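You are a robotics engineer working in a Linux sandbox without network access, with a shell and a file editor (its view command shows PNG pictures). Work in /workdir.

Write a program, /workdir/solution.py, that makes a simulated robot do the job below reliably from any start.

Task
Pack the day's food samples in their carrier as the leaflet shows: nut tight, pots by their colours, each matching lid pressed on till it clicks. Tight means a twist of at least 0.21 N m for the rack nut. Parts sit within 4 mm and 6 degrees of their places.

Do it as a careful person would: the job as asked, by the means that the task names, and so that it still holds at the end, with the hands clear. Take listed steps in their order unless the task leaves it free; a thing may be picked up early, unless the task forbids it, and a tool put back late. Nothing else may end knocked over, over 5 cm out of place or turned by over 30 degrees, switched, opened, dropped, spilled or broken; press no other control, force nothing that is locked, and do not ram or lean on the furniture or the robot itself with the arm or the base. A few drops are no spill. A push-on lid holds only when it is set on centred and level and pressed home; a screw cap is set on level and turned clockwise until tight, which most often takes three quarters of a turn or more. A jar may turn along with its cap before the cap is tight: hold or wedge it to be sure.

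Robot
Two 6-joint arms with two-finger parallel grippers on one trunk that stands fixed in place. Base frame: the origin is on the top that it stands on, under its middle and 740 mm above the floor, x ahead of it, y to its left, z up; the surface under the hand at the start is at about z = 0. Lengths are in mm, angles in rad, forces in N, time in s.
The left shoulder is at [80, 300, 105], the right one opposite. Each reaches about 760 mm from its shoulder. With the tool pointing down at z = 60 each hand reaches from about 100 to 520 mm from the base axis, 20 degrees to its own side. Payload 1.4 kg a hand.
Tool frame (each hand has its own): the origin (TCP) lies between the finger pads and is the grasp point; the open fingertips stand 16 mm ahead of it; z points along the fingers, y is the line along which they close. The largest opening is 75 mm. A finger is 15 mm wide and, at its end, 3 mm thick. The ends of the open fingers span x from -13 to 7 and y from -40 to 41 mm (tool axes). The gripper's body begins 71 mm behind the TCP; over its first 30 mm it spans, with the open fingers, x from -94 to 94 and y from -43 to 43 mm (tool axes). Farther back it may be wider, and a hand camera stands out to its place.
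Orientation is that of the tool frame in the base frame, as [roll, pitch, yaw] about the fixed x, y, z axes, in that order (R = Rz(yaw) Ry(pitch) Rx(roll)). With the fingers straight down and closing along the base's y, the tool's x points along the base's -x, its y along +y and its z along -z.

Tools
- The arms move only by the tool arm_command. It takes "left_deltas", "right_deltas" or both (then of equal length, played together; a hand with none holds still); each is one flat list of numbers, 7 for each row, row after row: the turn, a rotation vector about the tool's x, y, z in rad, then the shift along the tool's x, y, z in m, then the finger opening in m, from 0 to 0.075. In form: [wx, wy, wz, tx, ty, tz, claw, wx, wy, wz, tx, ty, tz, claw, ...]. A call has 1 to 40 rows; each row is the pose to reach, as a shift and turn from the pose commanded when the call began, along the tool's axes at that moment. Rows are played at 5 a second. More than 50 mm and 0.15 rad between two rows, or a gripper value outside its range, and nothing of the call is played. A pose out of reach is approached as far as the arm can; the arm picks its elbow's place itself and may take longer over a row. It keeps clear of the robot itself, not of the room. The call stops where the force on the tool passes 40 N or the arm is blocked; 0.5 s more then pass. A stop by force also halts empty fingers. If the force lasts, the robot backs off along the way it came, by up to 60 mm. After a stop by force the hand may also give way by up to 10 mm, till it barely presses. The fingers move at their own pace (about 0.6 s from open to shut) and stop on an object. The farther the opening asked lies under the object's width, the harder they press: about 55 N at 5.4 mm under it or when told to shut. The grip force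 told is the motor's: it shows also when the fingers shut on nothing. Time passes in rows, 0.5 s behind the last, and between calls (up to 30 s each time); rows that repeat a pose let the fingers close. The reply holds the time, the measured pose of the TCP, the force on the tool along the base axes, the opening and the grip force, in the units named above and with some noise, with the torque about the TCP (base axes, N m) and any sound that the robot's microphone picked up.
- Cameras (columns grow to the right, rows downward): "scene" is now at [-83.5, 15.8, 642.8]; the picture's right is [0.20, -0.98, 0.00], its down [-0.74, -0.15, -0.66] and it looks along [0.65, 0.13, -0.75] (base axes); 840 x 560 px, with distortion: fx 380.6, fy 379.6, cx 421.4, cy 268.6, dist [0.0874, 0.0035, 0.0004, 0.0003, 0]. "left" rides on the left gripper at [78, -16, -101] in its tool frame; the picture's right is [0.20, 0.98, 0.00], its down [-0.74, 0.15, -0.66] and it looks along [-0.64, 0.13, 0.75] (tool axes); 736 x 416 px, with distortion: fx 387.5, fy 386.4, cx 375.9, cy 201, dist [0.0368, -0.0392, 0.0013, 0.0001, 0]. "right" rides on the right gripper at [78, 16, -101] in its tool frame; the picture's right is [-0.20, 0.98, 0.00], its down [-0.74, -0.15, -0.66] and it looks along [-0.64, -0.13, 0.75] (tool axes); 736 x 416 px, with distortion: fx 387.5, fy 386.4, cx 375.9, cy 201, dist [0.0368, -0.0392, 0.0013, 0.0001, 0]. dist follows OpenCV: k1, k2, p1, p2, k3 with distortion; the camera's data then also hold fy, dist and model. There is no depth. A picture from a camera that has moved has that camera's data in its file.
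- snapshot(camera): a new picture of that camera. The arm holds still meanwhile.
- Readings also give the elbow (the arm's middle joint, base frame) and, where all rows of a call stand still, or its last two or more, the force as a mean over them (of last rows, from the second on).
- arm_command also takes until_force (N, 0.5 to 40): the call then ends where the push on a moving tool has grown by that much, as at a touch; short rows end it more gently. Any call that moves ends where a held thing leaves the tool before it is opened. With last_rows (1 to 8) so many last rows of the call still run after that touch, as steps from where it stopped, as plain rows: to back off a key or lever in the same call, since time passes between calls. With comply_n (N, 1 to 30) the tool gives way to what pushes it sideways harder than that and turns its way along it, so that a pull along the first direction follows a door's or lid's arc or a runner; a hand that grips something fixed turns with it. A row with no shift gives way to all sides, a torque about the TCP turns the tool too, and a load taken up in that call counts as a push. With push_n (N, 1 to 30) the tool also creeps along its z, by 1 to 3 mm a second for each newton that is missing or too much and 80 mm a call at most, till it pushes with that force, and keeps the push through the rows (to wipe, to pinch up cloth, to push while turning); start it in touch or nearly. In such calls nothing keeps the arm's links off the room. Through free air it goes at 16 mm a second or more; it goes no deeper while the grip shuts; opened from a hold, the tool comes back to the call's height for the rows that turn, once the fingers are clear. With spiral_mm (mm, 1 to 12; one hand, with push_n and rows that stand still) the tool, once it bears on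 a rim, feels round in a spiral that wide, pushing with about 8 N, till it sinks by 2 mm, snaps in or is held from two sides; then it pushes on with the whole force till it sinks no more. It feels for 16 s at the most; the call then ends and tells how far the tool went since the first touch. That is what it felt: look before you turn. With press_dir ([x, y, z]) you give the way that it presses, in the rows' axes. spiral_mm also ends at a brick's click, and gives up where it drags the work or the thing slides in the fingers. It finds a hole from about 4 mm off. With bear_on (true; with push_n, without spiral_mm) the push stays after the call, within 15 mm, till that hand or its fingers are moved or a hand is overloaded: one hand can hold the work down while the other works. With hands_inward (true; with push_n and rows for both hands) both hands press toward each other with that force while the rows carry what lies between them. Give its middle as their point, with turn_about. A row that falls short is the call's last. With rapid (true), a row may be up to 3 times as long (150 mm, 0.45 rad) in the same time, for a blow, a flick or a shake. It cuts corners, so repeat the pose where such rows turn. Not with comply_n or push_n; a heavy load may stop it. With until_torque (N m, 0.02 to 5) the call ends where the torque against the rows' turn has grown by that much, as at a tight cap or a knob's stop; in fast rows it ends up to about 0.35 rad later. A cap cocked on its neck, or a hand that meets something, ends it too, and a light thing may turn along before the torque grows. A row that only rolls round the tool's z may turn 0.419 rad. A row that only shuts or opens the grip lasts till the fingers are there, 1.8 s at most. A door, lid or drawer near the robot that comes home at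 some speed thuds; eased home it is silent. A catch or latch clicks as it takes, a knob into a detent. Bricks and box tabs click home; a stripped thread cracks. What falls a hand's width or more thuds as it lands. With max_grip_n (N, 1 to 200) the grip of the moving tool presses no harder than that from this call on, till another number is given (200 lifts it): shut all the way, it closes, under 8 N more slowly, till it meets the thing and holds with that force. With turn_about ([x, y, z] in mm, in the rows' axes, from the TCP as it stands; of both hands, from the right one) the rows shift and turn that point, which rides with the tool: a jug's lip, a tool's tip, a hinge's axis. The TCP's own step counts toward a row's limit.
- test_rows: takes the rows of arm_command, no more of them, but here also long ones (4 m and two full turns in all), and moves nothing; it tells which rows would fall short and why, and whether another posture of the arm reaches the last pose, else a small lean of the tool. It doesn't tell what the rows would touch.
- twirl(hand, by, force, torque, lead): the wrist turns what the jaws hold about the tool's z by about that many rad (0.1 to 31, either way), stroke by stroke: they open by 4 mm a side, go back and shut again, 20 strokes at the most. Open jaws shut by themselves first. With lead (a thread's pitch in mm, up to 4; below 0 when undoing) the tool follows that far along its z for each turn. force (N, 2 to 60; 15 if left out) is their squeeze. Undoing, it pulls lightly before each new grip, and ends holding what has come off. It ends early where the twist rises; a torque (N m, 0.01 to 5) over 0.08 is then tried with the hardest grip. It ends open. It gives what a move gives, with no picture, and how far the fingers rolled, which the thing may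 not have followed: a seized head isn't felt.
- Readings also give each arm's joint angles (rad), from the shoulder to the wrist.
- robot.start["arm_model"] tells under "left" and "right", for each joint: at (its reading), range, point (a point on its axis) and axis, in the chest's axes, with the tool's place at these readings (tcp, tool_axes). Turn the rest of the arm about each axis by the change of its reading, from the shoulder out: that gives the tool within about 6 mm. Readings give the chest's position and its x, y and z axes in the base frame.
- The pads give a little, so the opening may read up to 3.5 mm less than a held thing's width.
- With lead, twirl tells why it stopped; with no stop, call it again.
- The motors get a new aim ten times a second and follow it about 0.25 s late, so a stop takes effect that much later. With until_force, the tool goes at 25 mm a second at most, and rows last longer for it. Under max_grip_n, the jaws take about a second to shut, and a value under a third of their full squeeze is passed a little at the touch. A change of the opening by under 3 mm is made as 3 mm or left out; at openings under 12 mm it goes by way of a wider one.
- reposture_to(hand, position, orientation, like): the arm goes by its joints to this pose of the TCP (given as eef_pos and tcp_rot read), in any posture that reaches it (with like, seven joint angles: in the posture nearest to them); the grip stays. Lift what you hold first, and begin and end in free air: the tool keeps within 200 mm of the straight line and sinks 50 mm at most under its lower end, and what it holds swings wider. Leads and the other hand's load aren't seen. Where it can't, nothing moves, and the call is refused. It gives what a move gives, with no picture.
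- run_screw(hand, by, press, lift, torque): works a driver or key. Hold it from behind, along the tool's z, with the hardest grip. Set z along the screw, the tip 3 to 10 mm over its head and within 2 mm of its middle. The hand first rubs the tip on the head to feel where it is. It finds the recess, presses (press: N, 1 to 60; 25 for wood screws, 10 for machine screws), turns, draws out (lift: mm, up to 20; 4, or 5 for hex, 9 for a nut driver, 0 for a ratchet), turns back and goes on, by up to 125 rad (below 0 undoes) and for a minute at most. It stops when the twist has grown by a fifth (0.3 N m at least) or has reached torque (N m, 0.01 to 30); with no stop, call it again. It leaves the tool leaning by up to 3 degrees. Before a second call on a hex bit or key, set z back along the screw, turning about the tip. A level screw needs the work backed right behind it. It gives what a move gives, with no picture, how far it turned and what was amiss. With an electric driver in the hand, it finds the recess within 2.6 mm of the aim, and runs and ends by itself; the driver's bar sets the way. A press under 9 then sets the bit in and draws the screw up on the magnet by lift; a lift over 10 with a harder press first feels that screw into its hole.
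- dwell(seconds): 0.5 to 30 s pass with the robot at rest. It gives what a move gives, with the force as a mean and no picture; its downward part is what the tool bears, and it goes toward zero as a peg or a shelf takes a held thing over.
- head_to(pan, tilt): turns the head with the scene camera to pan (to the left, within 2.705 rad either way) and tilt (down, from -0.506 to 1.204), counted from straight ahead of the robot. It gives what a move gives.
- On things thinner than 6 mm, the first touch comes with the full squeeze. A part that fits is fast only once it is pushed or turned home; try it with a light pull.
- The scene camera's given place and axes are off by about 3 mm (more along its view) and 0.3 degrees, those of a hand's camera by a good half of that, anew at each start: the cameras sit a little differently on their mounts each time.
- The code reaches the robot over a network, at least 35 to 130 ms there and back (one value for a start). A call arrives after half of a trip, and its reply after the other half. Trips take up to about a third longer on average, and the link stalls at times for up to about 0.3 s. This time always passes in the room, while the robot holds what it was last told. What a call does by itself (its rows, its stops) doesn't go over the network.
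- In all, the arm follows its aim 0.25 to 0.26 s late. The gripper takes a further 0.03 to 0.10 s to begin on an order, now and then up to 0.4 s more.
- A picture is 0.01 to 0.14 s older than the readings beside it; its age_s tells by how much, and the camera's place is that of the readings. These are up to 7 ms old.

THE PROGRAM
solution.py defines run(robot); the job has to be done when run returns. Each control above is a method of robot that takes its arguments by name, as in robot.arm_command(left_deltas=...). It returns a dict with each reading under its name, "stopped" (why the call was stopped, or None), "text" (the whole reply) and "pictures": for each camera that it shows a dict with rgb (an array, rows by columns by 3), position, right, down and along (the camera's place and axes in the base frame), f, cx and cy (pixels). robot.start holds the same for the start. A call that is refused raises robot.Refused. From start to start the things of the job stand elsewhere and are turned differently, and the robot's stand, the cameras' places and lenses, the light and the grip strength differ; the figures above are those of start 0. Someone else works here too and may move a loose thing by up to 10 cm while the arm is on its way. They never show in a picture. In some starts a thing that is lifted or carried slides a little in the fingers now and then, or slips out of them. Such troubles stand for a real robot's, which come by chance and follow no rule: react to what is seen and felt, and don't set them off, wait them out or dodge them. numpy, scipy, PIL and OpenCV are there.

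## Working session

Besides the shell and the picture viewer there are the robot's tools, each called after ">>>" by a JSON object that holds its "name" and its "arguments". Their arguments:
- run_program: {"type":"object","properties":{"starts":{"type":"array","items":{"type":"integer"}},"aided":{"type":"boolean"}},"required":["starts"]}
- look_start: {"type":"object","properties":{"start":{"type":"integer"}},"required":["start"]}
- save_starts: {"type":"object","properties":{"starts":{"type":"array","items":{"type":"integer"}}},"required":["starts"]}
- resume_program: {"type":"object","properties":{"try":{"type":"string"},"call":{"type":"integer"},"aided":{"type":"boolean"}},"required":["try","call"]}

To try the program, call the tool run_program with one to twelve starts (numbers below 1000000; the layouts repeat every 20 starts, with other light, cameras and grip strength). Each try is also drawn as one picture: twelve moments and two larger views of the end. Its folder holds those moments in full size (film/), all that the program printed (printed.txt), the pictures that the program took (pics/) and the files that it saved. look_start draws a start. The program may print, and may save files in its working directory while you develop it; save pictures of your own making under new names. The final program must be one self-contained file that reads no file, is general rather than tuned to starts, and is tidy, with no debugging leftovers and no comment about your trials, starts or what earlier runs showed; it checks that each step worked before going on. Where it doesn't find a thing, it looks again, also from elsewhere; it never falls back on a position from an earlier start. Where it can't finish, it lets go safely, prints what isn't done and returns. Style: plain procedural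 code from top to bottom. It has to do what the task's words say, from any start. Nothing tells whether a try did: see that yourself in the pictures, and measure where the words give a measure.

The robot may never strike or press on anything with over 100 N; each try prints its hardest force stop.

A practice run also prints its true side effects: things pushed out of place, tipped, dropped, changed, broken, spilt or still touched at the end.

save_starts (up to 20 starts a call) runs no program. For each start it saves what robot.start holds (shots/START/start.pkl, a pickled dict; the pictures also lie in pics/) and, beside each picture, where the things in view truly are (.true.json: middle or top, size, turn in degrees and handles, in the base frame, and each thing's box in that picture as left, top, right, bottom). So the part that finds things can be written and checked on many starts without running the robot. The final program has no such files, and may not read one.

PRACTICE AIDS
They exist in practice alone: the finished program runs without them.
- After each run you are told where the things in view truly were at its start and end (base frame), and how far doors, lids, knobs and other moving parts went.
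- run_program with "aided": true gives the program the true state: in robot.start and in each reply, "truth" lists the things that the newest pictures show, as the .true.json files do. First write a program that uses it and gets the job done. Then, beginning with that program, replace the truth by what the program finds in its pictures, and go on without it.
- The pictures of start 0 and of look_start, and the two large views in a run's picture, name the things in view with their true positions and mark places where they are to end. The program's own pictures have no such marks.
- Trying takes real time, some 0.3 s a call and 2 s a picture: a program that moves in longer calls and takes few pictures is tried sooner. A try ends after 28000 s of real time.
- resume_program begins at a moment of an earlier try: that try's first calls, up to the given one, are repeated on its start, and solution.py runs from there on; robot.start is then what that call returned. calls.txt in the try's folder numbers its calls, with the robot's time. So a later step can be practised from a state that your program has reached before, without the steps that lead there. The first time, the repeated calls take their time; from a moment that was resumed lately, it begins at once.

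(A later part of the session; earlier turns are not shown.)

```bash
cd /workdir && cat src/h_job.py
```

```text
# --------------------------------------------------------------------------------------- handling

def pick_up(plan):
    """Grip a thing as planned."""
    arm, thing, hold = plan.arm, plan.thing, HOLDS[plan.thing.kind]
    clear = hold.top - hold.tips + 8

    def aim():
        return tool_for(thing, where(thing), plan.grasp, plan.pick)

    def check():
        for other in keep_track(arm.camera, thing):
            raise Setback(f'the {other.name} has moved')

    park(other_arm(arm))
    arm.opening = plan.opening
    travel(arm, raised(aim(), clear + RUN_UP))
    check()
    rehearse(arm, aim, clear, clear, 4, check)
    rehearse(arm, aim, clear, 0, 2, check)
    set_fingers(arm, 0, hold.squeeze)
    if not -5 < arm.width - hold.width < .8:
        loosen(thing, spread(5, 3))
        raise Setback(f'the fingers did not close on the {thing.name} alone')
    plan.origin = seat_on(None, where(thing))
    world.vacated.append(Record(kind=thing.kind, seat=plan.origin))
    attach(thing, arm)
    loosen(thing, spread(1.5, 1))
    arm.held, arm.plan, thing.not_at = thing, plan, []


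def check_hold(arm):
    """Feel whether the fingers still hold their thing."""
    thing = arm.held
    if arm.width < HOLDS[thing.kind].width / 3:
        arm.held = None
        lose(thing, f'the {thing.name} slipped out')


def watch_carrier(camera):
    """Take a picture; it is a setback if the carrier is no longer where it was."""
    needed = None if camera is world.scene else world.carrier
    if any(thing is world.carrier for thing in keep_track(camera, needed)):
        raise Setback('the carrier has moved')


def carry_over(arm, seat, planned):
    """Bring the held thing over a seat, and rehearse the way down; returns the tool's pose at the seat."""
    thing, entry = arm.held, HOLDS[arm.held.kind].entry

    def aim():
        return tool_for(thing, place_of(seat), inv(thing.T), planned)

    def check():
        check_hold(arm)
        loosen(thing, spread(.3, .2))
        if seat.parent is None:
            look(arm.camera)
            return
        watch_carrier(arm.camera)
        if tilt_of(arm.plan.grasp @ thing.T) > 9 * DEG:
            raise Setback(f'the {thing.name} has swung in the fingers')

    travel(arm, raised(aim(), entry + 5 + RUN_UP))
    if thing is world.rack:  # it may hide the carrier from the hand's camera
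        watch_carrier(world.scene)
    check()
    rehearse(arm, aim, entry + 12, entry + 12, 6, check)
    rehearse(arm, aim, entry + 5, entry + 5, 1.2, check)
    return aim()


def slant_in(arm, seat, planned):
    """Slip a pack between the carrier's high walls: the near end first, and up to its wall to make room for the far end."""
    pack, place = arm.held, place_of(seat)
    far = np.sign(place[:3, 0] @ (place - arm.foot)[:3, 3])

    def slanted(x, z, degrees):
        end = seat.T @ pose((far * (x - PACK_END), 0, z), (0, -far * degrees * DEG, 0))
        return seat_on(seat.parent, end @ pose((far * PACK_END, 0, 0)))

    come_down(arm, carry_over(arm, slanted(4, 0, 7), planned), HOLDS['pack'].entry + 5, 30)
    stages = [(0, 29.5, 7), (-4, 29, 7), *((-4, 25.5 + slant / 2, slant) for slant in range(7, -1, -1)), (-1, 23, 0)]
    poses = [tool_for(pack, place_of(slanted(*stage)), inv(pack.T), planned) for stage in stages]
    drive(arm, joint_path(arm, np.array(poses)))
    return stages[-1][1]


def lower_in(arm, T, asked):
    """Lower the tool on to T for as long as it gets to the heights asked of it; returns the height that is left."""
    left, lag = where(arm)[2, 3] - T[2, 3], free_lag(arm, T)
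    while 1.5 < left < asked + lag:
        asked = max(left - lag - 8, 1.4 - lag)
        drive(arm, joint_path(arm, raised(T, np.linspace(left, asked, int((left - asked) / 5) + 3)[1:])))
        left = where(arm)[2, 3] - T[2, 3]
    return left


def jiggle(arm, T, radius):
    """Circle and twist a little while bearing lightly on what is in the way, so that the held thing drops in.

    The touch pushes the soft arm aside, so the circle's middle is set off the other way.
    """
    now = where(arm)[:3, 3]
    middle = np.r_[T[:2, 3] - np.clip(now[:2] - T[:2, 3], -5, 5), now[2] - free_lag(arm, T) - 1]
    angles = np.linspace(0, 2 * np.pi, 13)
    sizes = np.minimum(np.minimum(angles, angles[::-1]), 1)
    twists = np.sin(2 * angles) * (.7 * DEG * radius if arm.held.kind in SYMMETRY else 0)
    poses = pose(turn=np.outer(twists, UP)) @ pose_of((0, 0, 0), T[:3, :3])
    poses[:, :3, 3] = middle + radius * sizes[:, None] * spoke(angles)
    drive(arm, joint_path(arm, poses))


def set_down(arm, seat, planned):
    """Set the held thing on a seat; tells whether it went all the way."""
    thing, entry = arm.held, HOLDS[arm.held.kind].entry
    if thing.kind == 'pack' and seat.parent is world.carrier:
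        asked = slant_in(arm, seat, planned)
    else:
        asked = max(entry - 10, -2)
        come_down(arm, carry_over(arm, seat, planned), entry + 5, asked)
    T = tool_for(thing, place_of(seat), inv(thing.T), planned)
    left, radius, near = lower_in(arm, T, asked), 2, np.clip(entry / 5, 2.5, 5)
    while left > near and radius <= 4:
        jiggle(arm, T, radius)
        left, before = lower_in(arm, T, left), left
        radius = 2 if left < before - 8 else radius + 2
    check_hold(arm)
    return left <= near


def press_home(arm):
    """Press the held lid on, ever harder, till it is heard to click."""
    lid, q, point = arm.held, arm.q.copy(), where(arm.held)[:3, 3]
    try:
        for force in range(12, 37, 4):
            if press(arm, q, point, force)[arm.name + '_force'][2] > 30 or world.snaps > arm.plan.snaps:
                break
    except Setback as setback:
        print(setback)
    press(arm, q, point, 0)
    lid.clicked = world.snaps > arm.plan.snaps
    return lid.clicked


def thread_takes(arm):
    """Turn the held nut a little and pull lightly; tells whether the stud holds it."""
    nut = where(arm.held)
    turns = pose(turn=np.outer(np.arange(0, -16, -5) * DEG, UP))
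    drive(arm, joint_path(arm, raised(nut @ turns @ inv(nut) @ where(arm), -3)))
    height = where(arm)[2, 3]
    shift_up(arm, 12)
    return where(arm)[2, 3] < height + 5


def goes_home(arm, seat, planned):
    """One try at seating the held thing.  A nut that seems too high may be on its thread for all that."""
    down = set_down(arm, seat, planned)
    if on_pot(seat):
        return down and press_home(arm)
    return down or (arm.held is world.nut and seat.parent is world.carrier and thread_takes(arm))


def let_go(arm, parent):
    """Open the fingers, rise clear of the thing and see where it stays."""
    thing, hold = arm.held, HOLDS[arm.held.kind]
    play(arm, [arm.q + arm.trim])
    set_fingers(arm, arm.plan.opening)
    attach(thing, parent)
    loosen(thing, spread(1.5, 1))
    arm.held = None
    shift_up(arm, hold.top - hold.tips + 25)
    see_where_it_stays(arm, thing)


def move(plan):
    """Take a thing to its seat as planned."""
    arm, thing = plan.arm, plan.thing
    world.failures.append(plan.pick)  # a pose counts as failed till it has worked
    pick_up(plan)
    world.failures[-1], plan.snaps = plan.put, world.snaps
    for _ in range(3):
        if goes_home(arm, plan.seat, plan.put):
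            let_go(arm, plan.seat.parent)
            world.failures.pop()
            return
    raise Setback(f'the {thing.name} will not go home')


def put_back(arm):
    """Set the held thing down where it was taken from."""
    set_down(arm, arm.plan.origin, arm.plan.pick)
    let_go(arm, None)


def clear_hand(arm):
    """Set down what a hand still holds, where it came from or else on whatever is under it, and move aside."""
    try:
        if arm.held:
            put_back(arm)
    except Setback as setback:
        print(setback)
    if arm.held:
        lower_in(arm, raised(where(arm), -where(arm.held)[2, 3]), np.inf)
        let_go(arm, None)
    park(arm)


def back_off():
    """After a setback: let go of what is only touched, and raise the hands that are low."""
    for arm in world.arms:
        arm.trim = FIRST_TRIM
        try:
            if arm.held:
                check_hold(arm)
        except Setback as setback:
            print(setback)
        try:
            if not arm.held and arm.opening == 0:
                set_fingers(arm, min(max(arm.width + 14, 42), 75))
            if where(arm)[2, 3] < 140:
                shift_up(arm, min(140 - where(arm)[2, 3], 50))
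        except Setback as setback:
            print(setback)


# ---------------------------------------------------------------------------------------- the nut

TIGHT = .21  # N m
THREAD_PITCH = 1.25
# Where the tool grips the nut, at any height of it on the thread.
NUT_GRIP = 103 * UP


def plan_strokes():
    """The arm, the lean and the row of headings that give the longest easy stroke round the stud."""
    stud, ways = apply(where(world.carrier), [NUT_GRIP])[0], []
    for arm, lean in itertools.product(world.arms, np.arange(0, 26, 5) * DEG):
        direction, distance = bearing(arm, stud)
        headings = direction + np.arange(102, -103, -6) * DEG
        poses = tool_pose(stud, headings, lean)
        fits = slack(arm, readings_for(arm, raised(poses, 6))) > .08
        fits &= intrusion(terrain(arm, [world.nut]), poses, hand_points([HOLDS['nut'].opening])).around < 0
        for good, run in itertools.groupby(range(len(fits)), fits.__getitem__):
            run = list(run)
            ways += [(len(run) - 40 * lean - distance / 50, arm, lean, headings[run])] * bool(good and len(run) > 5)
    if not ways:
        raise Setback('the nut is out of reach')
    return max(ways, key=lambda way: way[0])[1:]


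def resists(twists):
    """Whether the latest twists lie well over TIGHT beyond the wrist's friction; they dip where the fingers slip."""
    friction = np.median(twists[:-4][:12]) if len(twists) > 8 else .1
    return len(twists) > 1 and np.mean(sorted(twists[-4:])[-2:]) - friction > TIGHT + .12


def tighten():
    """Turn the nut down, stroke by stroke, till it resists."""
    nut, hold = world.nut, HOLDS['nut']
    arm, lean, headings = plan_strokes()

    def aim(heading=headings[0]):
        return tool_pose(apply(where(world.carrier), [NUT_GRIP])[0], heading, lean)

    def check():
        watch_carrier(arm.camera)

    park(other_arm(arm))
    arm.opening = hold.opening
    travel(arm, raised(aim(), 32 + RUN_UP))
    check()
    rehearse(arm, aim, 32, 32, 3, check)
    come_down(arm, aim(), 32, 0)
    for _ in range(int(9 * 2 * np.pi / np.ptp(headings)) + 1):
        set_fingers(arm, 0, 45)
        if abs(arm.width - hold.width) > 3:
            raise Setback('the fingers missed the nut')
        parts = 1 if nut.T[2, 3] > TUBE_TOP + 1.6 else len(headings) // 3
        for part in np.array_split(headings[1:], parts):
            nut.twists.append(drive(arm, joint_path(arm, aim(part)))[arm.name + '_ft_torque'][2])
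            if resists(nut.twists):
                break
        play(arm, [arm.q + arm.trim])
        set_fingers(arm, hold.opening)
        nut.T[2, 3] = max(nut.T[2, 3] - THREAD_PITCH * (headings[0] - part[-1]) / (2 * np.pi), TUBE_TOP)
        loosen(nut, spread((0, 0, .3), 0))
        loosen(world.carrier, spread((1, 1, 0), (0, 0, 1)))
        if resists(nut.twists):
            shift_up(arm, 40)
            check()
            nut.tight = nut.T[2, 3] < TUBE_TOP + 2.5
            return
        drive(arm, joint_path(arm, aim(headings[::-1])))
        check()
    raise Setback('the nut keeps turning')


# ---------------------------------------------------------------------------------------- the job

def sits(thing, seat):
    """Whether a thing is on a seat, well within the 4 mm and 6 degrees that are allowed."""
    T = inv(seat.T) @ relate(thing, seat.parent)[0]
    turn = wrap(yaw_of(T), SYMMETRY[thing.kind]) if thing.kind in SYMMETRY else 0
    return (thing.found and thing.parent is seat.parent and (thing.kind != 'lid' or thing.clicked)
            and norm(T[:2, 3]) < 3.5 and (T[2, 3] < 3.5 or thing is world.nut) and np.hypot(tilt_of(T), turn) < 5 * DEG)


def still_open(pairs):
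    """The pairs of a thing and a seat for it of which neither is done with."""
    done = [(thing, seat) for thing, seat in pairs if sits(thing, seat)]
    return [(thing, seat) for thing, seat in pairs if not any(thing is a or seat is b for a, b in done)]


def detours(thing, seat):
    """Pairs of a free place where a thing may be set down on its way, and the seat that it would go to from there.

    These are where its like have stood.  A fallen pot may be stood up all over the tray, or be laid there more handily.
    """
    places = [spot.seat.T for spot in world.vacated if spot.kind == thing.kind and spot.seat.T[2, 3] < 15]
    if lies(thing) and world.tray.found:
        places += [where(world.tray) @ pose((x, y, 4)) for x in (-75, -25, 25, 75) for y in (-110, -55, 0, 55, 110)]
    others = [where(other)[:3, 3] for other in world.things[1:-1] if other.found and not lies(other)]
    places = [T for T in places if norm(others - T[:3, 3], axis=1).min() > 2 * HALF_WIDTH[thing.kind] + 7]
    pairs = [(seat_on(None, T), seat) for T in places]
    for T in places * lies(thing):
        inward = bearing(min(world.arms, key=lambda arm: bearing(arm, T[:3, 3])[1]), T[:3, 3])[0] + np.pi
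        pairs.append((seat_on(None, pose(T[:3, 3], inward * UP) @ ON_ITS_SIDE), seat_on(None, T)))
    return pairs


def next_plan(pairs):
    """The first good plan for one of the pairs; else one that sets a thing where it is easier to take; else any."""
    plans = []
    for thing, seat in pairs:
        plans += filter(None, [not lies(thing) and choose_plan(thing, seat)])
        if plans and plans[-1].cost < GOOD_COST:
            return plans[-1]
    for thing, seat in pairs:
        for spot, goal in detours(thing, seat):
            first = choose_plan(thing, spot)
            before, thing.T = thing.T, inv(where(thing.parent)) @ spot.T
            second = first and choose_plan(thing, goal)
            thing.T = before
            if second:
                first.cost += second.cost + (2 if goal is seat else 12)
                plans.append(first)
    if not plans:
        raise Setback(f'there is no way to bring the {pairs[0][0].name} to its place')
    return min(plans, key=lambda plan: plan.cost)


def stow(pairs):
    """Do one step of the leaflet, given the pairs of a thing and a seat that it may take; tells whether it is done."""
    setbacks = []
    for _ in range(6 + 3 * len(pairs)):
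        try:
            for arm in world.arms:
                if arm.held:
                    put_back(arm)
            if not still_open(pairs):
                break
            keep_track(world.scene)
            for thing in [world.carrier] + [thing for thing, _ in still_open(pairs)]:
                if not is_there(thing):
                    find(thing)
            unsure = [thing for thing in world.things if not thing.sure]
            world.surroundings = np.minimum(world.surroundings, map_surroundings(unsure))
            move(next_plan(still_open(pairs)))
            setbacks = []
        except Setback as setback:
            print(setback)
            back_off()
            setbacks.append(str(setback))
            if setbacks.count(str(setback)) == 4:
                break
    return not still_open(pairs)


def far_first(pairs, arm):
    """Far seats come first, so that the hand needn't reach over what it has set down."""
    return sorted(pairs, key=lambda pair: -bearing(arm, place_of(pair[1])[:3, 3])[1])


def screw_on():
    """Set the nut on the stud and tighten it; tells whether it is tight."""
    for _ in range(4):
        if world.nut.tight or not stow([(world.nut, seat_on(world.carrier, pose(THREAD_START * UP)))]):
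            break
        try:
            tighten()
        except Setback as setback:
            print(setback)
            back_off()
    return world.nut.tight


def pack_carrier():
    """Follow the leaflet; returns the names of the steps that are not done."""
    carrier = world.carrier
    pockets = [seat_on(carrier, pose((0, y, FLOOR_TOP))) for y in (-POCKET_Y, POCKET_Y)]
    packs = far_first([(pack, pocket) for pocket in pockets for pack in world.packs], world.left)
    rack = [(world.rack, seat_on(carrier, pose(WALL_TOP * UP)))]
    pots = far_first([(world.pots[colour], seat_on(carrier, pose((a * HOLE_X, b * HOLE_Y, PACK_TOP))))
                      for colour, (a, b) in CORNERS.items()], world.right)
    lids = [(world.lids[pot.colour], seat_on(pot, pose(LID_REST * UP))) for pot, _ in pots]
    steps = [('the cold packs', packs), ('the rack', rack), ('the nut', None), ('the pots', pots), ('the lids', lids)]
    for number, (_, pairs) in enumerate(steps):
        if not (stow(pairs) if pairs else screw_on()):
            return [name for name, _ in steps[number:]]
    for arm in world.arms:
        park(arm)
    shows = look(world.scene).shows
    for lid, _ in lids:
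        if shows[lid.name] is False:
            see_where_it_stays(min(world.arms, key=lambda arm: bearing(arm, where(lid)[:3, 3])[1]), lid)
    return ['the lids'] if still_open(lids) else []


def run(robot):
    try:
        get_bearings(robot)
        undone = pack_carrier()
    except Setback as setback:
        undone = [f'the job ({setback})']
    for arm in world.arms:
        try:
            clear_hand(arm)
        except Setback as setback:
            undone.append(f'clearing the {arm.name} hand ({setback})')
    print('Not done: ' + ', '.join(undone) if undone else 'The carrier is packed.')
```

```bash
cd /workdir && cat src/e_move.py src/f_plan.py
```

```text
# ----------------------------------------------------------------------------------------- moving

# Where a descent begins, beside its line: so the joints that it doesn't use always come from one side.
SIDESTEP = np.array([.015, -.03, 0, 0, .03, .03])
RUN_UP = 24.0


def tool_pose(point, heading, lean):
    """The tool at a point with its camera behind it as seen along heading, and its tips leaning that way."""
    heading, lean = np.asarray(heading, float)[..., None], np.asarray(lean, float)[..., None]
    return pose(point, heading * UP) @ pose(turn=(np.pi - lean) * (0, 1, 0))


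def heading_of(T):
    return np.arctan2(-T[..., 0, 1], T[..., 1, 1])


def ready_pose(arm, direction):
    """The tool held high and clear of the arm, in a direction from its foot."""
    return tool_pose(arm.foot[:3, 3] + 270 * spoke(direction) + 190 * UP, direction, .25)


def spoke(angle):
    return np.stack([np.cos(angle), np.sin(angle), np.zeros_like(angle)], -1)


def bearing(arm, point):
    """The direction and the distance of a point from the arm's foot."""
    x, y = point[:2] - arm.foot[:2, 3]
    return np.arctan2(y, x), np.hypot(x, y)


def raised(T, height):
    return pose(np.multiply.outer(height, UP)) @ T


def readings_for(arm, T):
    """The joint readings at which the tool truly is at T, or at each of several poses."""
    true = joints_for(arm, inv(where(arm.parent)) @ T)
    last = np.nan_to_num(true.reshape(-1, 6)[-1])
    return true - error_terms(arm, last, arm.play) @ arm.errors


def slack(arm, q):
    """The least distance of the joints from their limits; negative where they can't take these angles."""
    return np.nan_to_num(np.minimum(q - arm.limits[:, 0], arm.limits[:, 1] - q).min(-1), nan=-1)


def within_reach(arm, poses):
    """Tool poses tipped outward as little as the joints need, and by how much; inf where no tipping helps."""
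    tips = np.arange(0, 41, 2) * DEG
    axes = unit(np.cross(poses[:, :3, 3] - arm.foot[:3, 3], UP))
    tipped = pose(poses[:, None, :3, 3], axes[:, None] * tips[:, None])
    tipped[..., :3, :3] = tipped[..., :3, :3] @ poses[:, None, :3, :3]
    fits = slack(arm, readings_for(arm, tipped)) > .05
    first = fits.argmax(1)
    return tipped[np.arange(len(poses)), first], np.where(fits.any(1), tips[first], np.inf)


def joint_path(arm, poses):
    poses, tips = within_reach(arm, poses)
    if np.isinf(tips).any():
        raise Setback('out of reach')
    return readings_for(arm, poses)


def order(control, **arguments):
    """Call one of the robot's moving controls and take in its readings."""
    try:
        reply = control(**arguments)
    except world.robot.Refused as refusal:
        raise Setback(f'the robot refused: {refusal}') from None
    for arm in world.arms:
        note_joints(arm, joints_for(arm, inv(arm.foot) @ read_pose(reply, arm.name)))
        arm.width = reply[arm.name + '_width']
    world.snaps += 'snap' in str(reply.get('heard'))
    return reply


def in_steps(arm, q, waypoints, mm, rad):
    """Joint angles from q through the waypoints, so close that the tool moves at most mm and rad between two."""
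    rows = []
    for goal in waypoints:
        tools = chain(arm, np.linspace(q, goal, 4))[6]
        steps = twist_of(inv(tools[:-1]) @ tools[1:])
        count = 3 * max(norm(steps[:, :3], axis=1).max() / mm, norm(steps[:, 3:], axis=1).max() / rad)
        rows += list(np.linspace(q, goal, int(count) + 2)[1:])
        q = goal
    return rows


def rows_for(arm, commands):
    """Joint commands as the robot takes them: rows of the tool's turn and shift from its commanded pose."""
    rows = twist_of(inv(chain(arm, arm.command)[6]) @ chain(arm, commands)[6])
    rows = np.c_[rows[:, 3:], rows[:, :3] / 1e3, np.full(len(rows), arm.opening / 1e3)]
    return {arm.name + '_deltas': rows.ravel().tolist()}


def play(arm, commands, **options):
    """Play joint commands as rows of the tool's pose.  After a stop, the commanded pose is known only roughly."""
    commands = in_steps(arm, arm.command, np.clip(commands, *(arm.limits + (.005, -.005)).T), 47, .14)
    while True:
        some, commands = commands[:40], commands[40:]
        reply = order(world.robot.arm_command, **rows_for(arm, some), **options)
        arm.command = some[-1]
        if reply['stopped'] or 'out of reach' in reply['text']:
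            arm.command, arm.tracked = arm.q.copy(), False
            raise Setback(reply['stopped'] or 'the arm fell short')
        if not commands:
            return reply


def take_command(arm, q):
    """Set the commanded pose outright, in free air, so that it is known again."""
    T = arm.foot @ chain(arm, q)[6]
    order(world.robot.reposture_to, hand=arm.name, position=T[:3, 3].tolist(),
          orientation=Rotation.from_matrix(T[:3, :3]).as_euler('xyz').tolist())
    arm.command, arm.tracked = q.copy(), True


def drive(arm, waypoints):
    """Go through joint waypoints, a row each at least, leading each joint by as much as friction makes it trail."""
    commands, way, anchor = [], np.zeros(6), arm.q
    for row in in_steps(arm, arm.q, waypoints, 35, .11):
        moves = np.abs(row - anchor) > 2.5e-3
        way, anchor = np.where(moves, np.sign(row - anchor), way), np.where(moves, row, anchor)
        commands.append(row + arm.trim + way * LAGS)
    arm.play = np.where(way == 0, arm.play, way)
    return play(arm, commands + [commands[-1]] * 2 + [waypoints[-1] + arm.trim])


def shift_up(arm, height):
    """Go straight up, or down."""
    drive(arm, joint_path(arm, raised(where(arm), np.linspace(0, height, int(abs(height) / 10) + 2)[1:])))


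def come_down(arm, T, clear, last):
    """Lower the tool steadily to the height last over T, from a run-up over the height where all is still clear.

    Small steps make the joints stick and jump, but such a descent comes out the same each time.
    """
    now, top = where(arm), clear + RUN_UP
    rise = raised(now, np.arange(10, T[2, 3] + top - now[2, 3], 10))
    heights = np.r_[top, np.linspace(top, last, int((top - last) / 4) + 2)]
    path = joint_path(arm, np.concatenate([rise, raised(T, heights)]))
    path[len(rise):] += np.clip((heights - top) / (.8 * RUN_UP) + 1, 0, 1)[:, None] * SIDESTEP
    drive(arm, path)
    return path[-1]


def free_lag(arm, T):
    """How far above its aim friction alone may leave the tool; that grows with the reach."""
    return 4 + max(bearing(arm, T[:3, 3])[1] - 370, 0) / 12


def rehearse(arm, aim, clear, last, tolerance, check):
    """Come down in free air and look, till the tool gets to where aim() wants it; learn from each miss."""
    for gain, room in ((1, 10), (.8, 4), (.6, 4), (.5, 4), (.5, 4)):
        goal = come_down(arm, aim(), clear, last)
        lag = where(arm)[:3, 3] - raised(aim(), last)[:3, 3]
        if max(lag[2], norm(lag[:2])) > free_lag(arm, aim()) + room:
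            raise Setback('something is in the way')
        arm.trim = np.clip(arm.trim + gain * np.clip(goal - arm.q, -.02, .02), -.03, .03)
        check()
        miss = where(arm)[:3, 3] - raised(aim(), last)[:3, 3]
        if norm(miss * (1, 1, .4)) < tolerance:
            return
    if norm(miss * (1, 1, .4)) > tolerance + 2.5:
        raise Setback('the hand keeps missing its aim')


def press(arm, q, point, force):
    """From the joint angles q, press a point of the tool straight down, by bending each joint as far as that takes."""
    twists = joint_twists(where(arm.parent) @ chain(arm, q))
    bends = -force * 1e-3 * (twists[2] + np.cross(twists[3:].T, point)[:, 2]) / STIFFNESS
    return play(arm, [(arm.command + q + arm.trim + bends) / 2] + [q + arm.trim + bends] * 3)


def set_fingers(arm, opening, squeeze=200):
    arm.opening = opening
    play(arm, [arm.command] * 4, max_grip_n=squeeze)


# --------------------------------------------------------------------------------------- planning

# How each kind is held.  tips: the fingertips' least height over its foot; pad: how far behind them it is gripped;
# entry: how high over its seat it may first touch; give: how far it may be tipped there; sway: and on the way.
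HOLDS = {
    'pack': Record(width=50.0, top=22, tips=8.5, pad=7.5, opening=68, squeeze=50, entry=40, give=8 * DEG, sway=30 * DEG),
    'rack': Record(width=21.8, top=41, tips=9.5, pad=14.5, opening=46, squeeze=60, entry=55, give=0, sway=20 * DEG),
    'nut': Record(width=26.9, top=14, tips=2.0, pad=6.0, opening=42, squeeze=40, entry=7, give=0, sway=30 * DEG),
    'pot': Record(width=45.5, top=66, tips=35.5, pad=14.5, opening=62, squeeze=25, entry=23, give=4 * DEG, sway=12 * DEG),
    'lid': Record(width=50.1, top=12, tips=1.5, pad=5.5, opening=64, squeeze=30, entry=7, give=0, sway=30 * DEG),
}
# The table as a map of heights: its corner, the size of a cell, and the margins kept round things, with the cost of each.
MAP_CORNER, MAP_CELL, MAP_SHAPE = np.array([-200, -760]), 2, (480, 760)
MARGINS, MARGIN_COSTS = (2, 5, 8, 12), np.array([10, 3, 1, .3])
GOOD_COST, HOPELESS_COST = 6, 45
# Points of the right hand that the robot keeps this far from that arm's shoulder.
BULGES = np.array([(75, 20, -77), (82, 13, -106), (20, 0, -45), (-2, 49, -45), (-2, -49, -45), (-78, 49, -52),
                   (-78, -49, -52)])
SHOULDER_GAP = 61
# Farther from its foot than this, an arm is too soft to press well.
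PRESSING_REACH = 500


def map_cells(points):
    return np.clip(np.rint((points[..., :2] - MAP_CORNER) / MAP_CELL), 0, np.subtract(MAP_SHAPE, 1)).astype(np.int32)


def paint(heights, corners, height):
    cv2.fillConvexPoly(heights, cv2.convexHull(np.ascontiguousarray(map_cells(corners)[:, ::-1])), float(height))


def height_map(some_bodies):
    heights = np.zeros(MAP_SHAPE, np.float32)
    parts = [apply(T, part.corners) for T, solids in some_bodies for part in solids]
    for corners in sorted(parts, key=lambda corners: corners[:, 2].max()):
        paint(heights, corners, corners[:, 2].max())
    return heights


def map_surroundings(skip=()):
    """Heights to keep above outside the job's own things: baskets beside them, the leaflet behind them."""
    corners = np.vstack([apply(T, part.corners) for T, solids in bodies(skip) for part in solids])
    outside = np.ones(MAP_SHAPE, np.uint8)
    paint(outside, np.vstack([corners] + [arm.foot[:3, 3] for arm in world.arms]), 0)
    beside = np.clip(4 * (MAP_CELL * cv2.distanceTransform(outside, cv2.DIST_L2, 3) - 12), 0, 105)
    behind = 6 * (MAP_CORNER[0] + MAP_CELL * np.arange(MAP_SHAPE[0]) - corners[:, 0].max() - 15)
    return np.float32(np.maximum(beside, behind[:, None]))


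def other_arm(arm):
    return world.right if arm is world.left else world.left


def terrain(arm, skip=()):
    """Maps of heights for a hand to keep above: things with each margin, surroundings, own shoulder, other posts."""
    things = height_map(bodies(skip))
    shoulder = height_map([(arm.foot, [drum(74, 0, 125), drum(56, 0, 165)])])
    posts = height_map([(np.eye(4), [drum(55, 0, 700)]), (other_arm(arm).foot, [drum(110, 0, 450)])])
    disks = [cv2.getStructuringElement(cv2.MORPH_ELLIPSE, (2 * round(margin / MAP_CELL) + 1,) * 2) for margin in MARGINS]
    maps = [cv2.dilate(things, disk) + .3 * margin for disk, margin in zip(disks, MARGINS)]
    return np.dstack(maps + [world.surroundings, shoulder, posts])


def hand_points(openings, thing=None, T=None):
    """Points all over the hand at each of the openings, and over a thing that it holds at T, in the tool's frame."""
    finger = np.vstack([FINGER_SKIN + (0, opening / 2, 0) for opening in openings])
    load = [apply(T, skin(SOLIDS[thing.kind]))] if thing else []
    return np.vstack([finger, finger * (1, -1, 1), HAND_SKIN[HAND_SKIN[:, 2] > -136]] + load)


def intrusion(maps, poses, points):
    """How far points, at each of several poses, reach down into each map."""
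    points = apply(poses, points)
    cells = map_cells(points)
    depths = (maps[cells[..., 0], cells[..., 1]] - np.float32(points[..., 2:])).max(1)
    return Record(things=depths[:, :-3], around=depths[:, -3], room=depths[:, :-2].max(1), shoulder=depths[:, -2],
                  posts=depths[:, -1])


def shoulder_room(arm, poses):
    """How much nearer to the arm's own shoulder the robot would let the hand come at each pose."""
    links = chain(arm, np.nan_to_num(readings_for(arm, poses)))
    gaps = apply(links[6], BULGES * (1, -arm.side, 1)) - links[1][:, None, :3, 3]
    return np.hypot(norm(gaps[..., :2], axis=-1), np.maximum(gaps[..., 2], 0)).min(1) - SHOULDER_GAP


def arc(arm, start, goal, tuck):
    """Tool poses from start to goal round the arm's foot, drawn in by tuck, turning the way that the wrist can."""
    (a0, r0), (a1, r1) = bearing(arm, start[:3, 3]), bearing(arm, goal[:3, 3])
    turn = a1 - a0 + wrap(heading_of(goal) - a1) - wrap(heading_of(start) - a0)
    rest = twist_of(inv(start) @ pose(turn=-turn * UP) @ goal)[3:]
    count = (abs(a1 - a0) * max(r0, r1) + abs(r1 - r0) + 2 * abs(tuck)) / 20 + (abs(turn) + norm(rest)) / .15
    share = np.linspace(0, 1, int(count) + 2)
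    eased = (1 - np.cos(np.pi * share)) / 2
    reach = np.maximum(r0 + share * (r1 - r0) - tuck * np.sin(np.pi * share), min(r0, r1, 200))
    poses = pose(turn=np.outer(eased * turn, UP)) @ pose_of((0, 0, 0), start[:3, :3]) @ pose(turn=np.outer(eased, rest))
    poses[:, :3, 3] = arm.foot[:3, 3] + reach[:, None] * spoke(a0 + eased * (a1 - a0))
    poses[:, 2, 3] = start[2, 3] + share * (goal[2, 3] - start[2, 3])
    return poses


def route(arm, start, goal, points, maps):
    """The tool's way from start to goal: straight up, across above all that is near, straight down."""
    ways = []
    for tuck in (0, 45, 90, -60):
        across = level = arc(arm, start, goal, tuck)
        for _ in range(3):
            depths = intrusion(maps, across, points)
            heights = across[:, 2, 3] + np.maximum(depths.room + 14, 0)
            heights = np.minimum(np.maximum.accumulate(np.r_[heights[1:], 0]).clip(heights[0]),
                                 np.maximum.accumulate(np.r_[0, heights[:-1]][::-1])[::-1].clip(heights[-1]))
            across, tips = within_reach(arm, raised(level, heights - level[:, 2, 3]))
        up, down = (np.arange(0, height - end[2, 3], 12) for height, end in ((heights[0], start), (heights[-1], goal)))
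        poses = np.concatenate([raised(start, up[1:]), across, raised(goal, down[::-1])])
        cost = 3 * tips.max() + heights.max() / 100 + abs(tuck) / 200 + np.sum(depths.posts > 0)
        cost += np.sum(depths.shoulder > 0) / 3 + np.sum(shoulder_room(arm, across) < 8)
        ways.append(Record(poses=poses, tip=tips.max(), cost=cost))
    return min(ways, key=lambda way: way.cost)


def travel(arm, goal):
    """Take the hand, and what it holds, to a pose or as near to it as the joints allow."""
    points = hand_points([max(arm.opening, arm.width)], arm.held, arm.held and arm.held.T)
    goal = within_reach(arm, goal[None])[0][0]
    drive(arm, joint_path(arm, route(arm, where(arm), goal, points, terrain(arm, [arm.held])).poses))
    if not arm.tracked:
        take_command(arm, arm.command)


def lies(thing):
    return bool(tilt_of(where(thing)) > 60 * DEG)


def grasps(thing):
    """The ways to hold a thing, as poses of the tool in its frame, each with its cost; the best come first.

    Low things may also be taken near their top, for where the tray's rim leaves no room beside them.
    A pot on its side is taken aslant from its mouth, so that the hand can stand it up.
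    """
    hold = HOLDS[thing.kind]
    if lies(thing):
        return [(tool_pose((0, 0, 53), 0, lean * DEG) @ pose((0, 0, pad - 16.5)), (13 - pad) / 5)
                for pad in (13, 7) for lean in (52, 62, -45, -55, 90, -90, 110, -110)]
    shifts = np.arange(-54, 55, 6) if thing.kind == 'pack' else [0]
    headings = np.arange(0, 180, 15) * DEG if thing.kind == 'rack' else [0]
    lifts = (0, 6) if hold.tips < 6 else [0]
    ways = []
    for lean, shift, heading, lift in itertools.product(np.arange(-30, 41, 5) * DEG, shifts, headings, lifts):
        tips, pad = hold.tips + lift + 5.4 * abs(np.sin(lean)), hold.pad - lift / 2
        grasp = tool_pose((shift, 0, tips + pad * np.cos(lean)), heading, lean) @ pose((0, 0, pad - 16.5))
        cost = 3 * abs(lean) + abs(shift) / 60 + max(abs(shift) - 36, 0) / 8
        ways.append((grasp, cost + lift / 4 + max(6.5 - hold.top + tips, 0) ** 2 / 2))
    return sorted(ways, key=lambda way: way[1])


def seat_on(parent, T):
    """A place for a thing: the pose T on another thing, or in the room."""
    return Record(parent=parent, T=T)


def place_of(seat):
    return where(seat.parent) @ seat.T


def on_pot(seat):
    return seat.parent is not None and seat.parent.kind == 'pot'


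def turned(thing, place, grasp):
    """The tool's poses that hold a thing at a place, turned every way in which the thing is the same."""
    first = 0 if thing.kind in SYMMETRY else np.arctan2(place[2, 1], place[2, 0])
    turns = first + np.arange(0, 2 * np.pi - .01, SYMMETRY.get(thing.kind, 15 * DEG))
    return place @ pose(turn=np.outer(turns, UP)) @ grasp


def tool_for(thing, place, grasp, planned):
    """Of all those ways, the pose that comes nearest to a planned one."""
    change = inv(place) @ planned @ inv(grasp)
    turn = np.arctan2(change[1, 0] - change[0, 1], change[0, 0] + change[1, 1])
    if thing.kind in SYMMETRY:
        turn -= wrap(turn, SYMMETRY[thing.kind])
    return place @ pose(turn=turn * UP) @ grasp


def pose_costs(arm, poses, clear, give, points, maps):
    """How poorly each tool pose suits the joints and the room, from the height clear down; failures tell, too."""
    tips = [within_reach(arm, raised(poses, height))[1] for height in (0, clear, clear + RUN_UP)]
    q = np.nan_to_num(readings_for(arm, raised(poses, clear)))
    costs = np.where(tips[1] > give, np.inf, 30 * tips[0] + 15 * tips[1] + 8 * tips[2])
    costs += 6 * np.clip(.2 - slack(arm, q), 0, .2) + .3 * np.abs(q[:, 5]) + 3 * np.maximum(.3 - q[:, 2], 0)
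    costs += max(bearing(arm, poses[0, :3, 3])[1] - 440, 0) / 60 + np.maximum(14 - shoulder_room(arm, poses), 0) ** 3 / 100
    costs += 15 * np.abs(poses[:, 2, 1])
    for failed in world.failures:
        costs += 3 * np.exp(-np.sum((twist_of(inv(failed) @ poses) / spread(20, 20)) ** 2, 1))
    some = np.isfinite(costs)
    depths = intrusion(maps, poses[some], points)
    costs[some] += (depths.things > 0) @ MARGIN_COSTS
    costs[some] += (3, .06, 1) @ np.maximum([depths.things[:, 0], depths.around, depths.posts], 0)
    return costs


def choose_plan(thing, seat):
    """The best arm, grasp and headings to take a thing to a seat; None if there is none."""
    hold, give, plans = HOLDS[thing.kind], (4 if lies(thing) else 12) * DEG, []
    maps = {arm.name: terrain(arm, [thing]) for arm in world.arms}
    for (grasp, cost), arm, opening in itertools.product(grasps(thing), world.arms, (hold.opening, hold.width + 7)):
        cost += .25 * (hold.opening - opening)
        if on_pot(seat):
            cost += max(bearing(arm, place_of(seat)[:3, 3])[1] - PRESSING_REACH, 0) / 6
        limit = min([plan.cost + 1 for plan in plans] + [HOPELESS_COST]) - cost
        if limit < 0 or bearing(arm, where(thing)[:3, 3])[1] > 620:
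            continue
        points = hand_points(np.arange(opening, hold.width, -6))
        picks, puts = turned(thing, where(thing), grasp), turned(thing, place_of(seat), grasp)
        pick_costs = pose_costs(arm, picks, hold.top - hold.tips + 6, give, points, maps[arm.name])
        if pick_costs.min() > limit:
            continue
        put_costs = pose_costs(arm, puts, hold.entry + 5, hold.give, points, maps[arm.name])
        for pick, put in itertools.product(np.argsort(pick_costs)[:2], np.argsort(put_costs)[:2]):
            if pick_costs[pick] + put_costs[put] < limit:
                plans.append(Record(thing=thing, arm=arm, grasp=grasp, opening=opening, seat=seat, pick=picks[pick],
                                    put=puts[put], cost=cost + pick_costs[pick] + put_costs[put]))
    for plan in sorted(plans, key=lambda plan: plan.cost)[:20]:
        points = hand_points([hold.width], thing, inv(plan.grasp))
        plan.way = route(plan.arm, plan.pick, raised(plan.put, hold.entry + 5), points, maps[plan.arm.name])
        if plan.way.tip <= hold.sway:
            return plan
    return None
```

```bash
cd /workdir && cat src/g_find.py; cat dev/x14.py; cat dev/n.txt; cat dev/mk.sh dev/build.sh dev/s.sh dev/p.sh
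```

```text
# ---------------------------------------------------------------------------------------- finding

def park(arm):
    """Swing an arm aside, out of the head's view and the other arm's way."""
    goal = ready_pose(arm, arm.side)
    if norm(where(arm)[:3, 3] - goal[:3, 3]) > 60:
        travel(arm, goal)


def hover(arm, point, turn):
    """Point a hand's camera at a point from a safe place, turned from the arm's direction as nearly as asked."""
    direction, distance = bearing(arm, point)
    backs, turns, drops = np.reshape(np.meshgrid(np.arange(10, 281, 30), np.arange(-7, 8) * .3, (0, 40)), (3, -1))
    headings = direction + turn + turns
    leans = np.maximum(backs - 100, 0) / 300 + max(distance - 400, 0) / 500
    places = (*point[:2], 170) - np.outer(drops, UP) - backs[:, None] * spoke(headings)
    goals, tips = within_reach(arm, tool_pose(places, headings, leans))
    depths = intrusion(terrain(arm, [arm.held]), goals, hand_points([arm.opening]))
    costs = np.max([depths.room + 10, depths.shoulder + 10, depths.posts, 20 - shoulder_room(arm, goals)], 0).clip(0)
    sight = unit(apply(inv(goals @ arm.mount), [point])[:, 0])
    costs += 100 * np.maximum(np.abs(sight[:, 1]) - .28, 0) + 10 * tips
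    costs += 5 * np.abs(turns) + np.abs(backs - 100) / 40 + drops / 10
    costs += np.maximum(180 - norm(places[:, :2] - arm.foot[:2, 3], axis=1), 0) / 8
    if costs.min() < 60:
        travel(arm, goals[costs.argmin()])


def look_at(arm, point, turn):
    hover(arm, point, turn)
    return look(arm.camera)


def take_stock(view, things):
    """Give up on those things that a picture shows not to be where they were taken to be, and look for them in it."""
    for thing in things:
        thing.found &= view.shows.get(thing.name) is not False
    for thing in things:
        if not thing.found:
            search_upright(view, thing)


def steady_look(camera, moved):
    """Look with a hand's camera while the head sees nothing move; else a move would be put down to the arm's errors."""
    while len(moved) < 5:
        view, moves = take_picture(camera), keep_track(world.scene)
        if not moves:
            return take_in(view)
        moved += moves
    raise Setback('the cameras disagree')


def survey():
    """Raise the hands, find all things from the head, and learn each arm's errors from a few views of them."""
    for arm in world.arms:
        take_command(arm, joints_for(arm, inv(arm.foot) @ ready_pose(arm, 0.0)))
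        drive(arm, [arm.command + (arm.side, 0, 0, 0, 0, 0)])
    for _ in range(2):
        view = look(world.scene)
        take_stock(view, world.things[:-1])
        if all(thing.found for thing in world.things[:-1]):
            break
    groups = ([world.rack, *world.packs], [*world.lids.values(), *world.pots.values(), world.nut], [world.carrier])
    places = [[where(thing)[:3, 3] for thing in group if thing.found] for group in groups]
    if not all(places):
        raise Setback('the parts are not in sight')
    middles = [np.mean(some, 0) for some in places]
    search_upright(view, world.tray, middles[1], 70)
    world.surroundings, moved = map_surroundings(), []
    for arm in world.arms:
        own = np.argmin([bearing(arm, middle)[1] for middle in middles[:2]])
        for number, turn in ((2, 0), (own, .6), (own, -.6), (2, .6), (2, -.6)):
            hover(arm, middles[number], turn)
            view = steady_look(arm.camera, moved)
            if number == own:
                take_stock(view, groups[own])
        park(arm)
    for thing in world.things[:-1]:
        if not thing.found:
            find(thing)
    if not world.tray.found:
        search_upright(look(world.scene), world.tray, middles[1], 70)
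    world.surroundings = map_surroundings()


def get_bearings(robot):
    """Set up and survey, from scratch again if that goes wrong."""
    for _ in range(3):
        set_up(robot)
        try:
            return survey()
        except Setback as setback:
            print(setback)
    raise Setback('the work place cannot be made out')


def look_closely(point, turn):
    arm = min(world.arms, key=lambda arm: bearing(arm, point)[1])
    park(other_arm(arm))
    return look_at(arm, point, turn)


def is_there(thing):
    """Whether a thing's place is known.  A new place is checked from close by; outside the work area it has to show."""
    answers = [look_closely(where(thing)[:3, 3], turn).shows[thing.name]
               for turn in (.5, -.5) if thing.found and not thing.sure]
    place = where(thing)[:2, 3]
    if answers and not thing.sure and (False in answers or world.surroundings[tuple(map_cells(place))] > 0):
        thing.not_at.append(place)
        thing.found = False
    return thing.found


def find(thing):
    """Look for a thing that has been lost: from the head, and then all over the table with the hands' cameras."""
    for arm in world.arms:
        park(arm)
    last = where(thing)[:3, 3]
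    if search_fallen(look(world.scene), thing, last) and is_there(thing):
        return
    points = [np.array([x, y, 0.0]) for x in (190, 380) for y in (-300, -100, 100, 300)]
    points = [last] * int(last[0] > 90) + sorted(points, key=lambda point: norm(point - last))
    for point, turn in itertools.product(points, (.4, -.4)):
        if search_fallen(look_closely(point, turn), thing, last) and is_there(thing):
            return
    thing.not_at, thing.T = [], pose(last)
    raise Setback(f'the {thing.name} is nowhere to be seen')


def lose(thing, why):
    """Give up on where a thing is, so that it is looked for anew."""
    attach(thing, None)
    thing.found = False
    raise Setback(why)


def is_missed(view, thing):
    """Whether a picture misses a thing at its place, going by the thing and by all that stands on it."""
    answers = [view.shows.get(other.name) for other in world.things if stands_on(other, thing)]
    return not view.shows[thing.name] and answers.count(False) > answers.count(True)


def keep_track(camera, needed=None):
    """Take a picture, find again the loose things that it misses, and return those that have moved.

    It is a setback if the needed thing is gone.
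    """
    places = [(thing, where(thing)[:3, 3]) for thing in world.things[:-1]
              if thing.found and (thing.parent is None or thing is needed)]
    view = look(camera)
    for thing, place in places:
        if is_missed(view, thing) and not search_upright(view, thing, place, 130, 2.5) and thing is needed:
            overview = look(world.scene)
            if thing is not world.carrier:
                thing.not_at.append(place[:2])
            elif overview.shows[thing.name]:
                continue
            if not search_upright(overview, thing, place, 130, 2.5):
                lose(thing, f'the {thing.name} has gone')
    return [thing for thing, place in places if norm(where(thing)[:3, 3] - place) > 12]


def see_where_it_stays(arm, thing):
    """Find a thing again that has just been let go, from other sides if need be."""
    if look(arm.camera).shows[thing.name]:
        return
    for turn in (0, .7, -.7):
        loosen(thing, spread(3, 4))
        if look_at(arm, where(thing)[:3, 3], turn).shows[thing.name]:
            return
    lose(thing, f'the {thing.name} did not stay')



_P=eval(open('/workdir/dev/n.txt').read())
_rng=np.random.default_rng();_dropped=set();_travel=travel;_rows_for=rows_for
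def travel(arm,goal):
    global rows_for
    th=arm.held
    if th is None or th.name in _dropped: return _travel(arm,goal)
    _dropped.add(th.name);k=int(_rng.choice([6,7,7,8,9,11,14,18]))
    if _rng.random()>_P.get(th.kind,0): return _travel(arm,goal)
    def rf(arm,commands):
        r=np.array(_rows_for(arm,commands)[arm.name+'_deltas']).reshape(-1,7)[:k];r[k-3:,6]=min(.075,(HOLDS[th.kind].width+8)/1e3)
        r=np.vstack([r,r[-1:],r[-1:]])
        order(world.robot.arm_command,**{arm.name+'_deltas':r.ravel().tolist()})
        order(world.robot.arm_command,**{arm.name+'_deltas':[0,0,0,0,0,0,0]*5})
        arm.command,arm.tracked=arm.q.copy(),False
        print('DROP',th.name,'row',k,'of',len(commands),'at',where(th)[:3,3].round())
        raise Setback('dropped')
    rows_for=rf
    try: _travel(arm,goal)
    finally: rows_for=_rows_for
dict(pack=.4,rack=.4,nut=.6,pot=.35,lid=.3)
#!/bin/bash
cd /workdir && dev/build.sh && cat core.py dev/wrap.py dev/common.py $1 > solution.py && python3 -c "import solution"
#!/bin/bash
cd /workdir && cat src/*.py > core.py && python3 -c "import core"
#!/bin/bash
# only the unusual lines of a run
/workdir/dev/p.sh $1 '^ look|^== |rehearse|gripped|lower_in|^ press|heard: snap$| SITS |^PLAN.*[0-9] $|^ twists|^ carrier:|^TIGHTEN|^JIGGLE.* 2$|^dropped|slipped out|^FIND|^ nut: .*z\[91' ${2:-150} | uniq -c | sed 's/^ *1 //' | awk -v m=${3:-30} '/^####/{n=0} n++<m || /^END|^Not done|packed/'
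#!/bin/bash
# short view of a run's printout:  p.sh NNN[_startK] [grep -v pattern] [width]
for f in /workdir/runs/$1/dev.txt; do echo "#### $(basename $(dirname $f))"
sed -e 's/np.float64//g' -e 's/\([0-9]\.[0-9][0-9]\)[0-9]*/\1/g' -e "s/'centre': //g; s/'foot_top_z': //g; s/  */ /g; s/\.0\([], ]\)/\1/g" $f | grep -v -E "${2:-^ look|^== |rehearse|^ press|gripped|lower_in}" | cut -c1-${3:-220}; done
```

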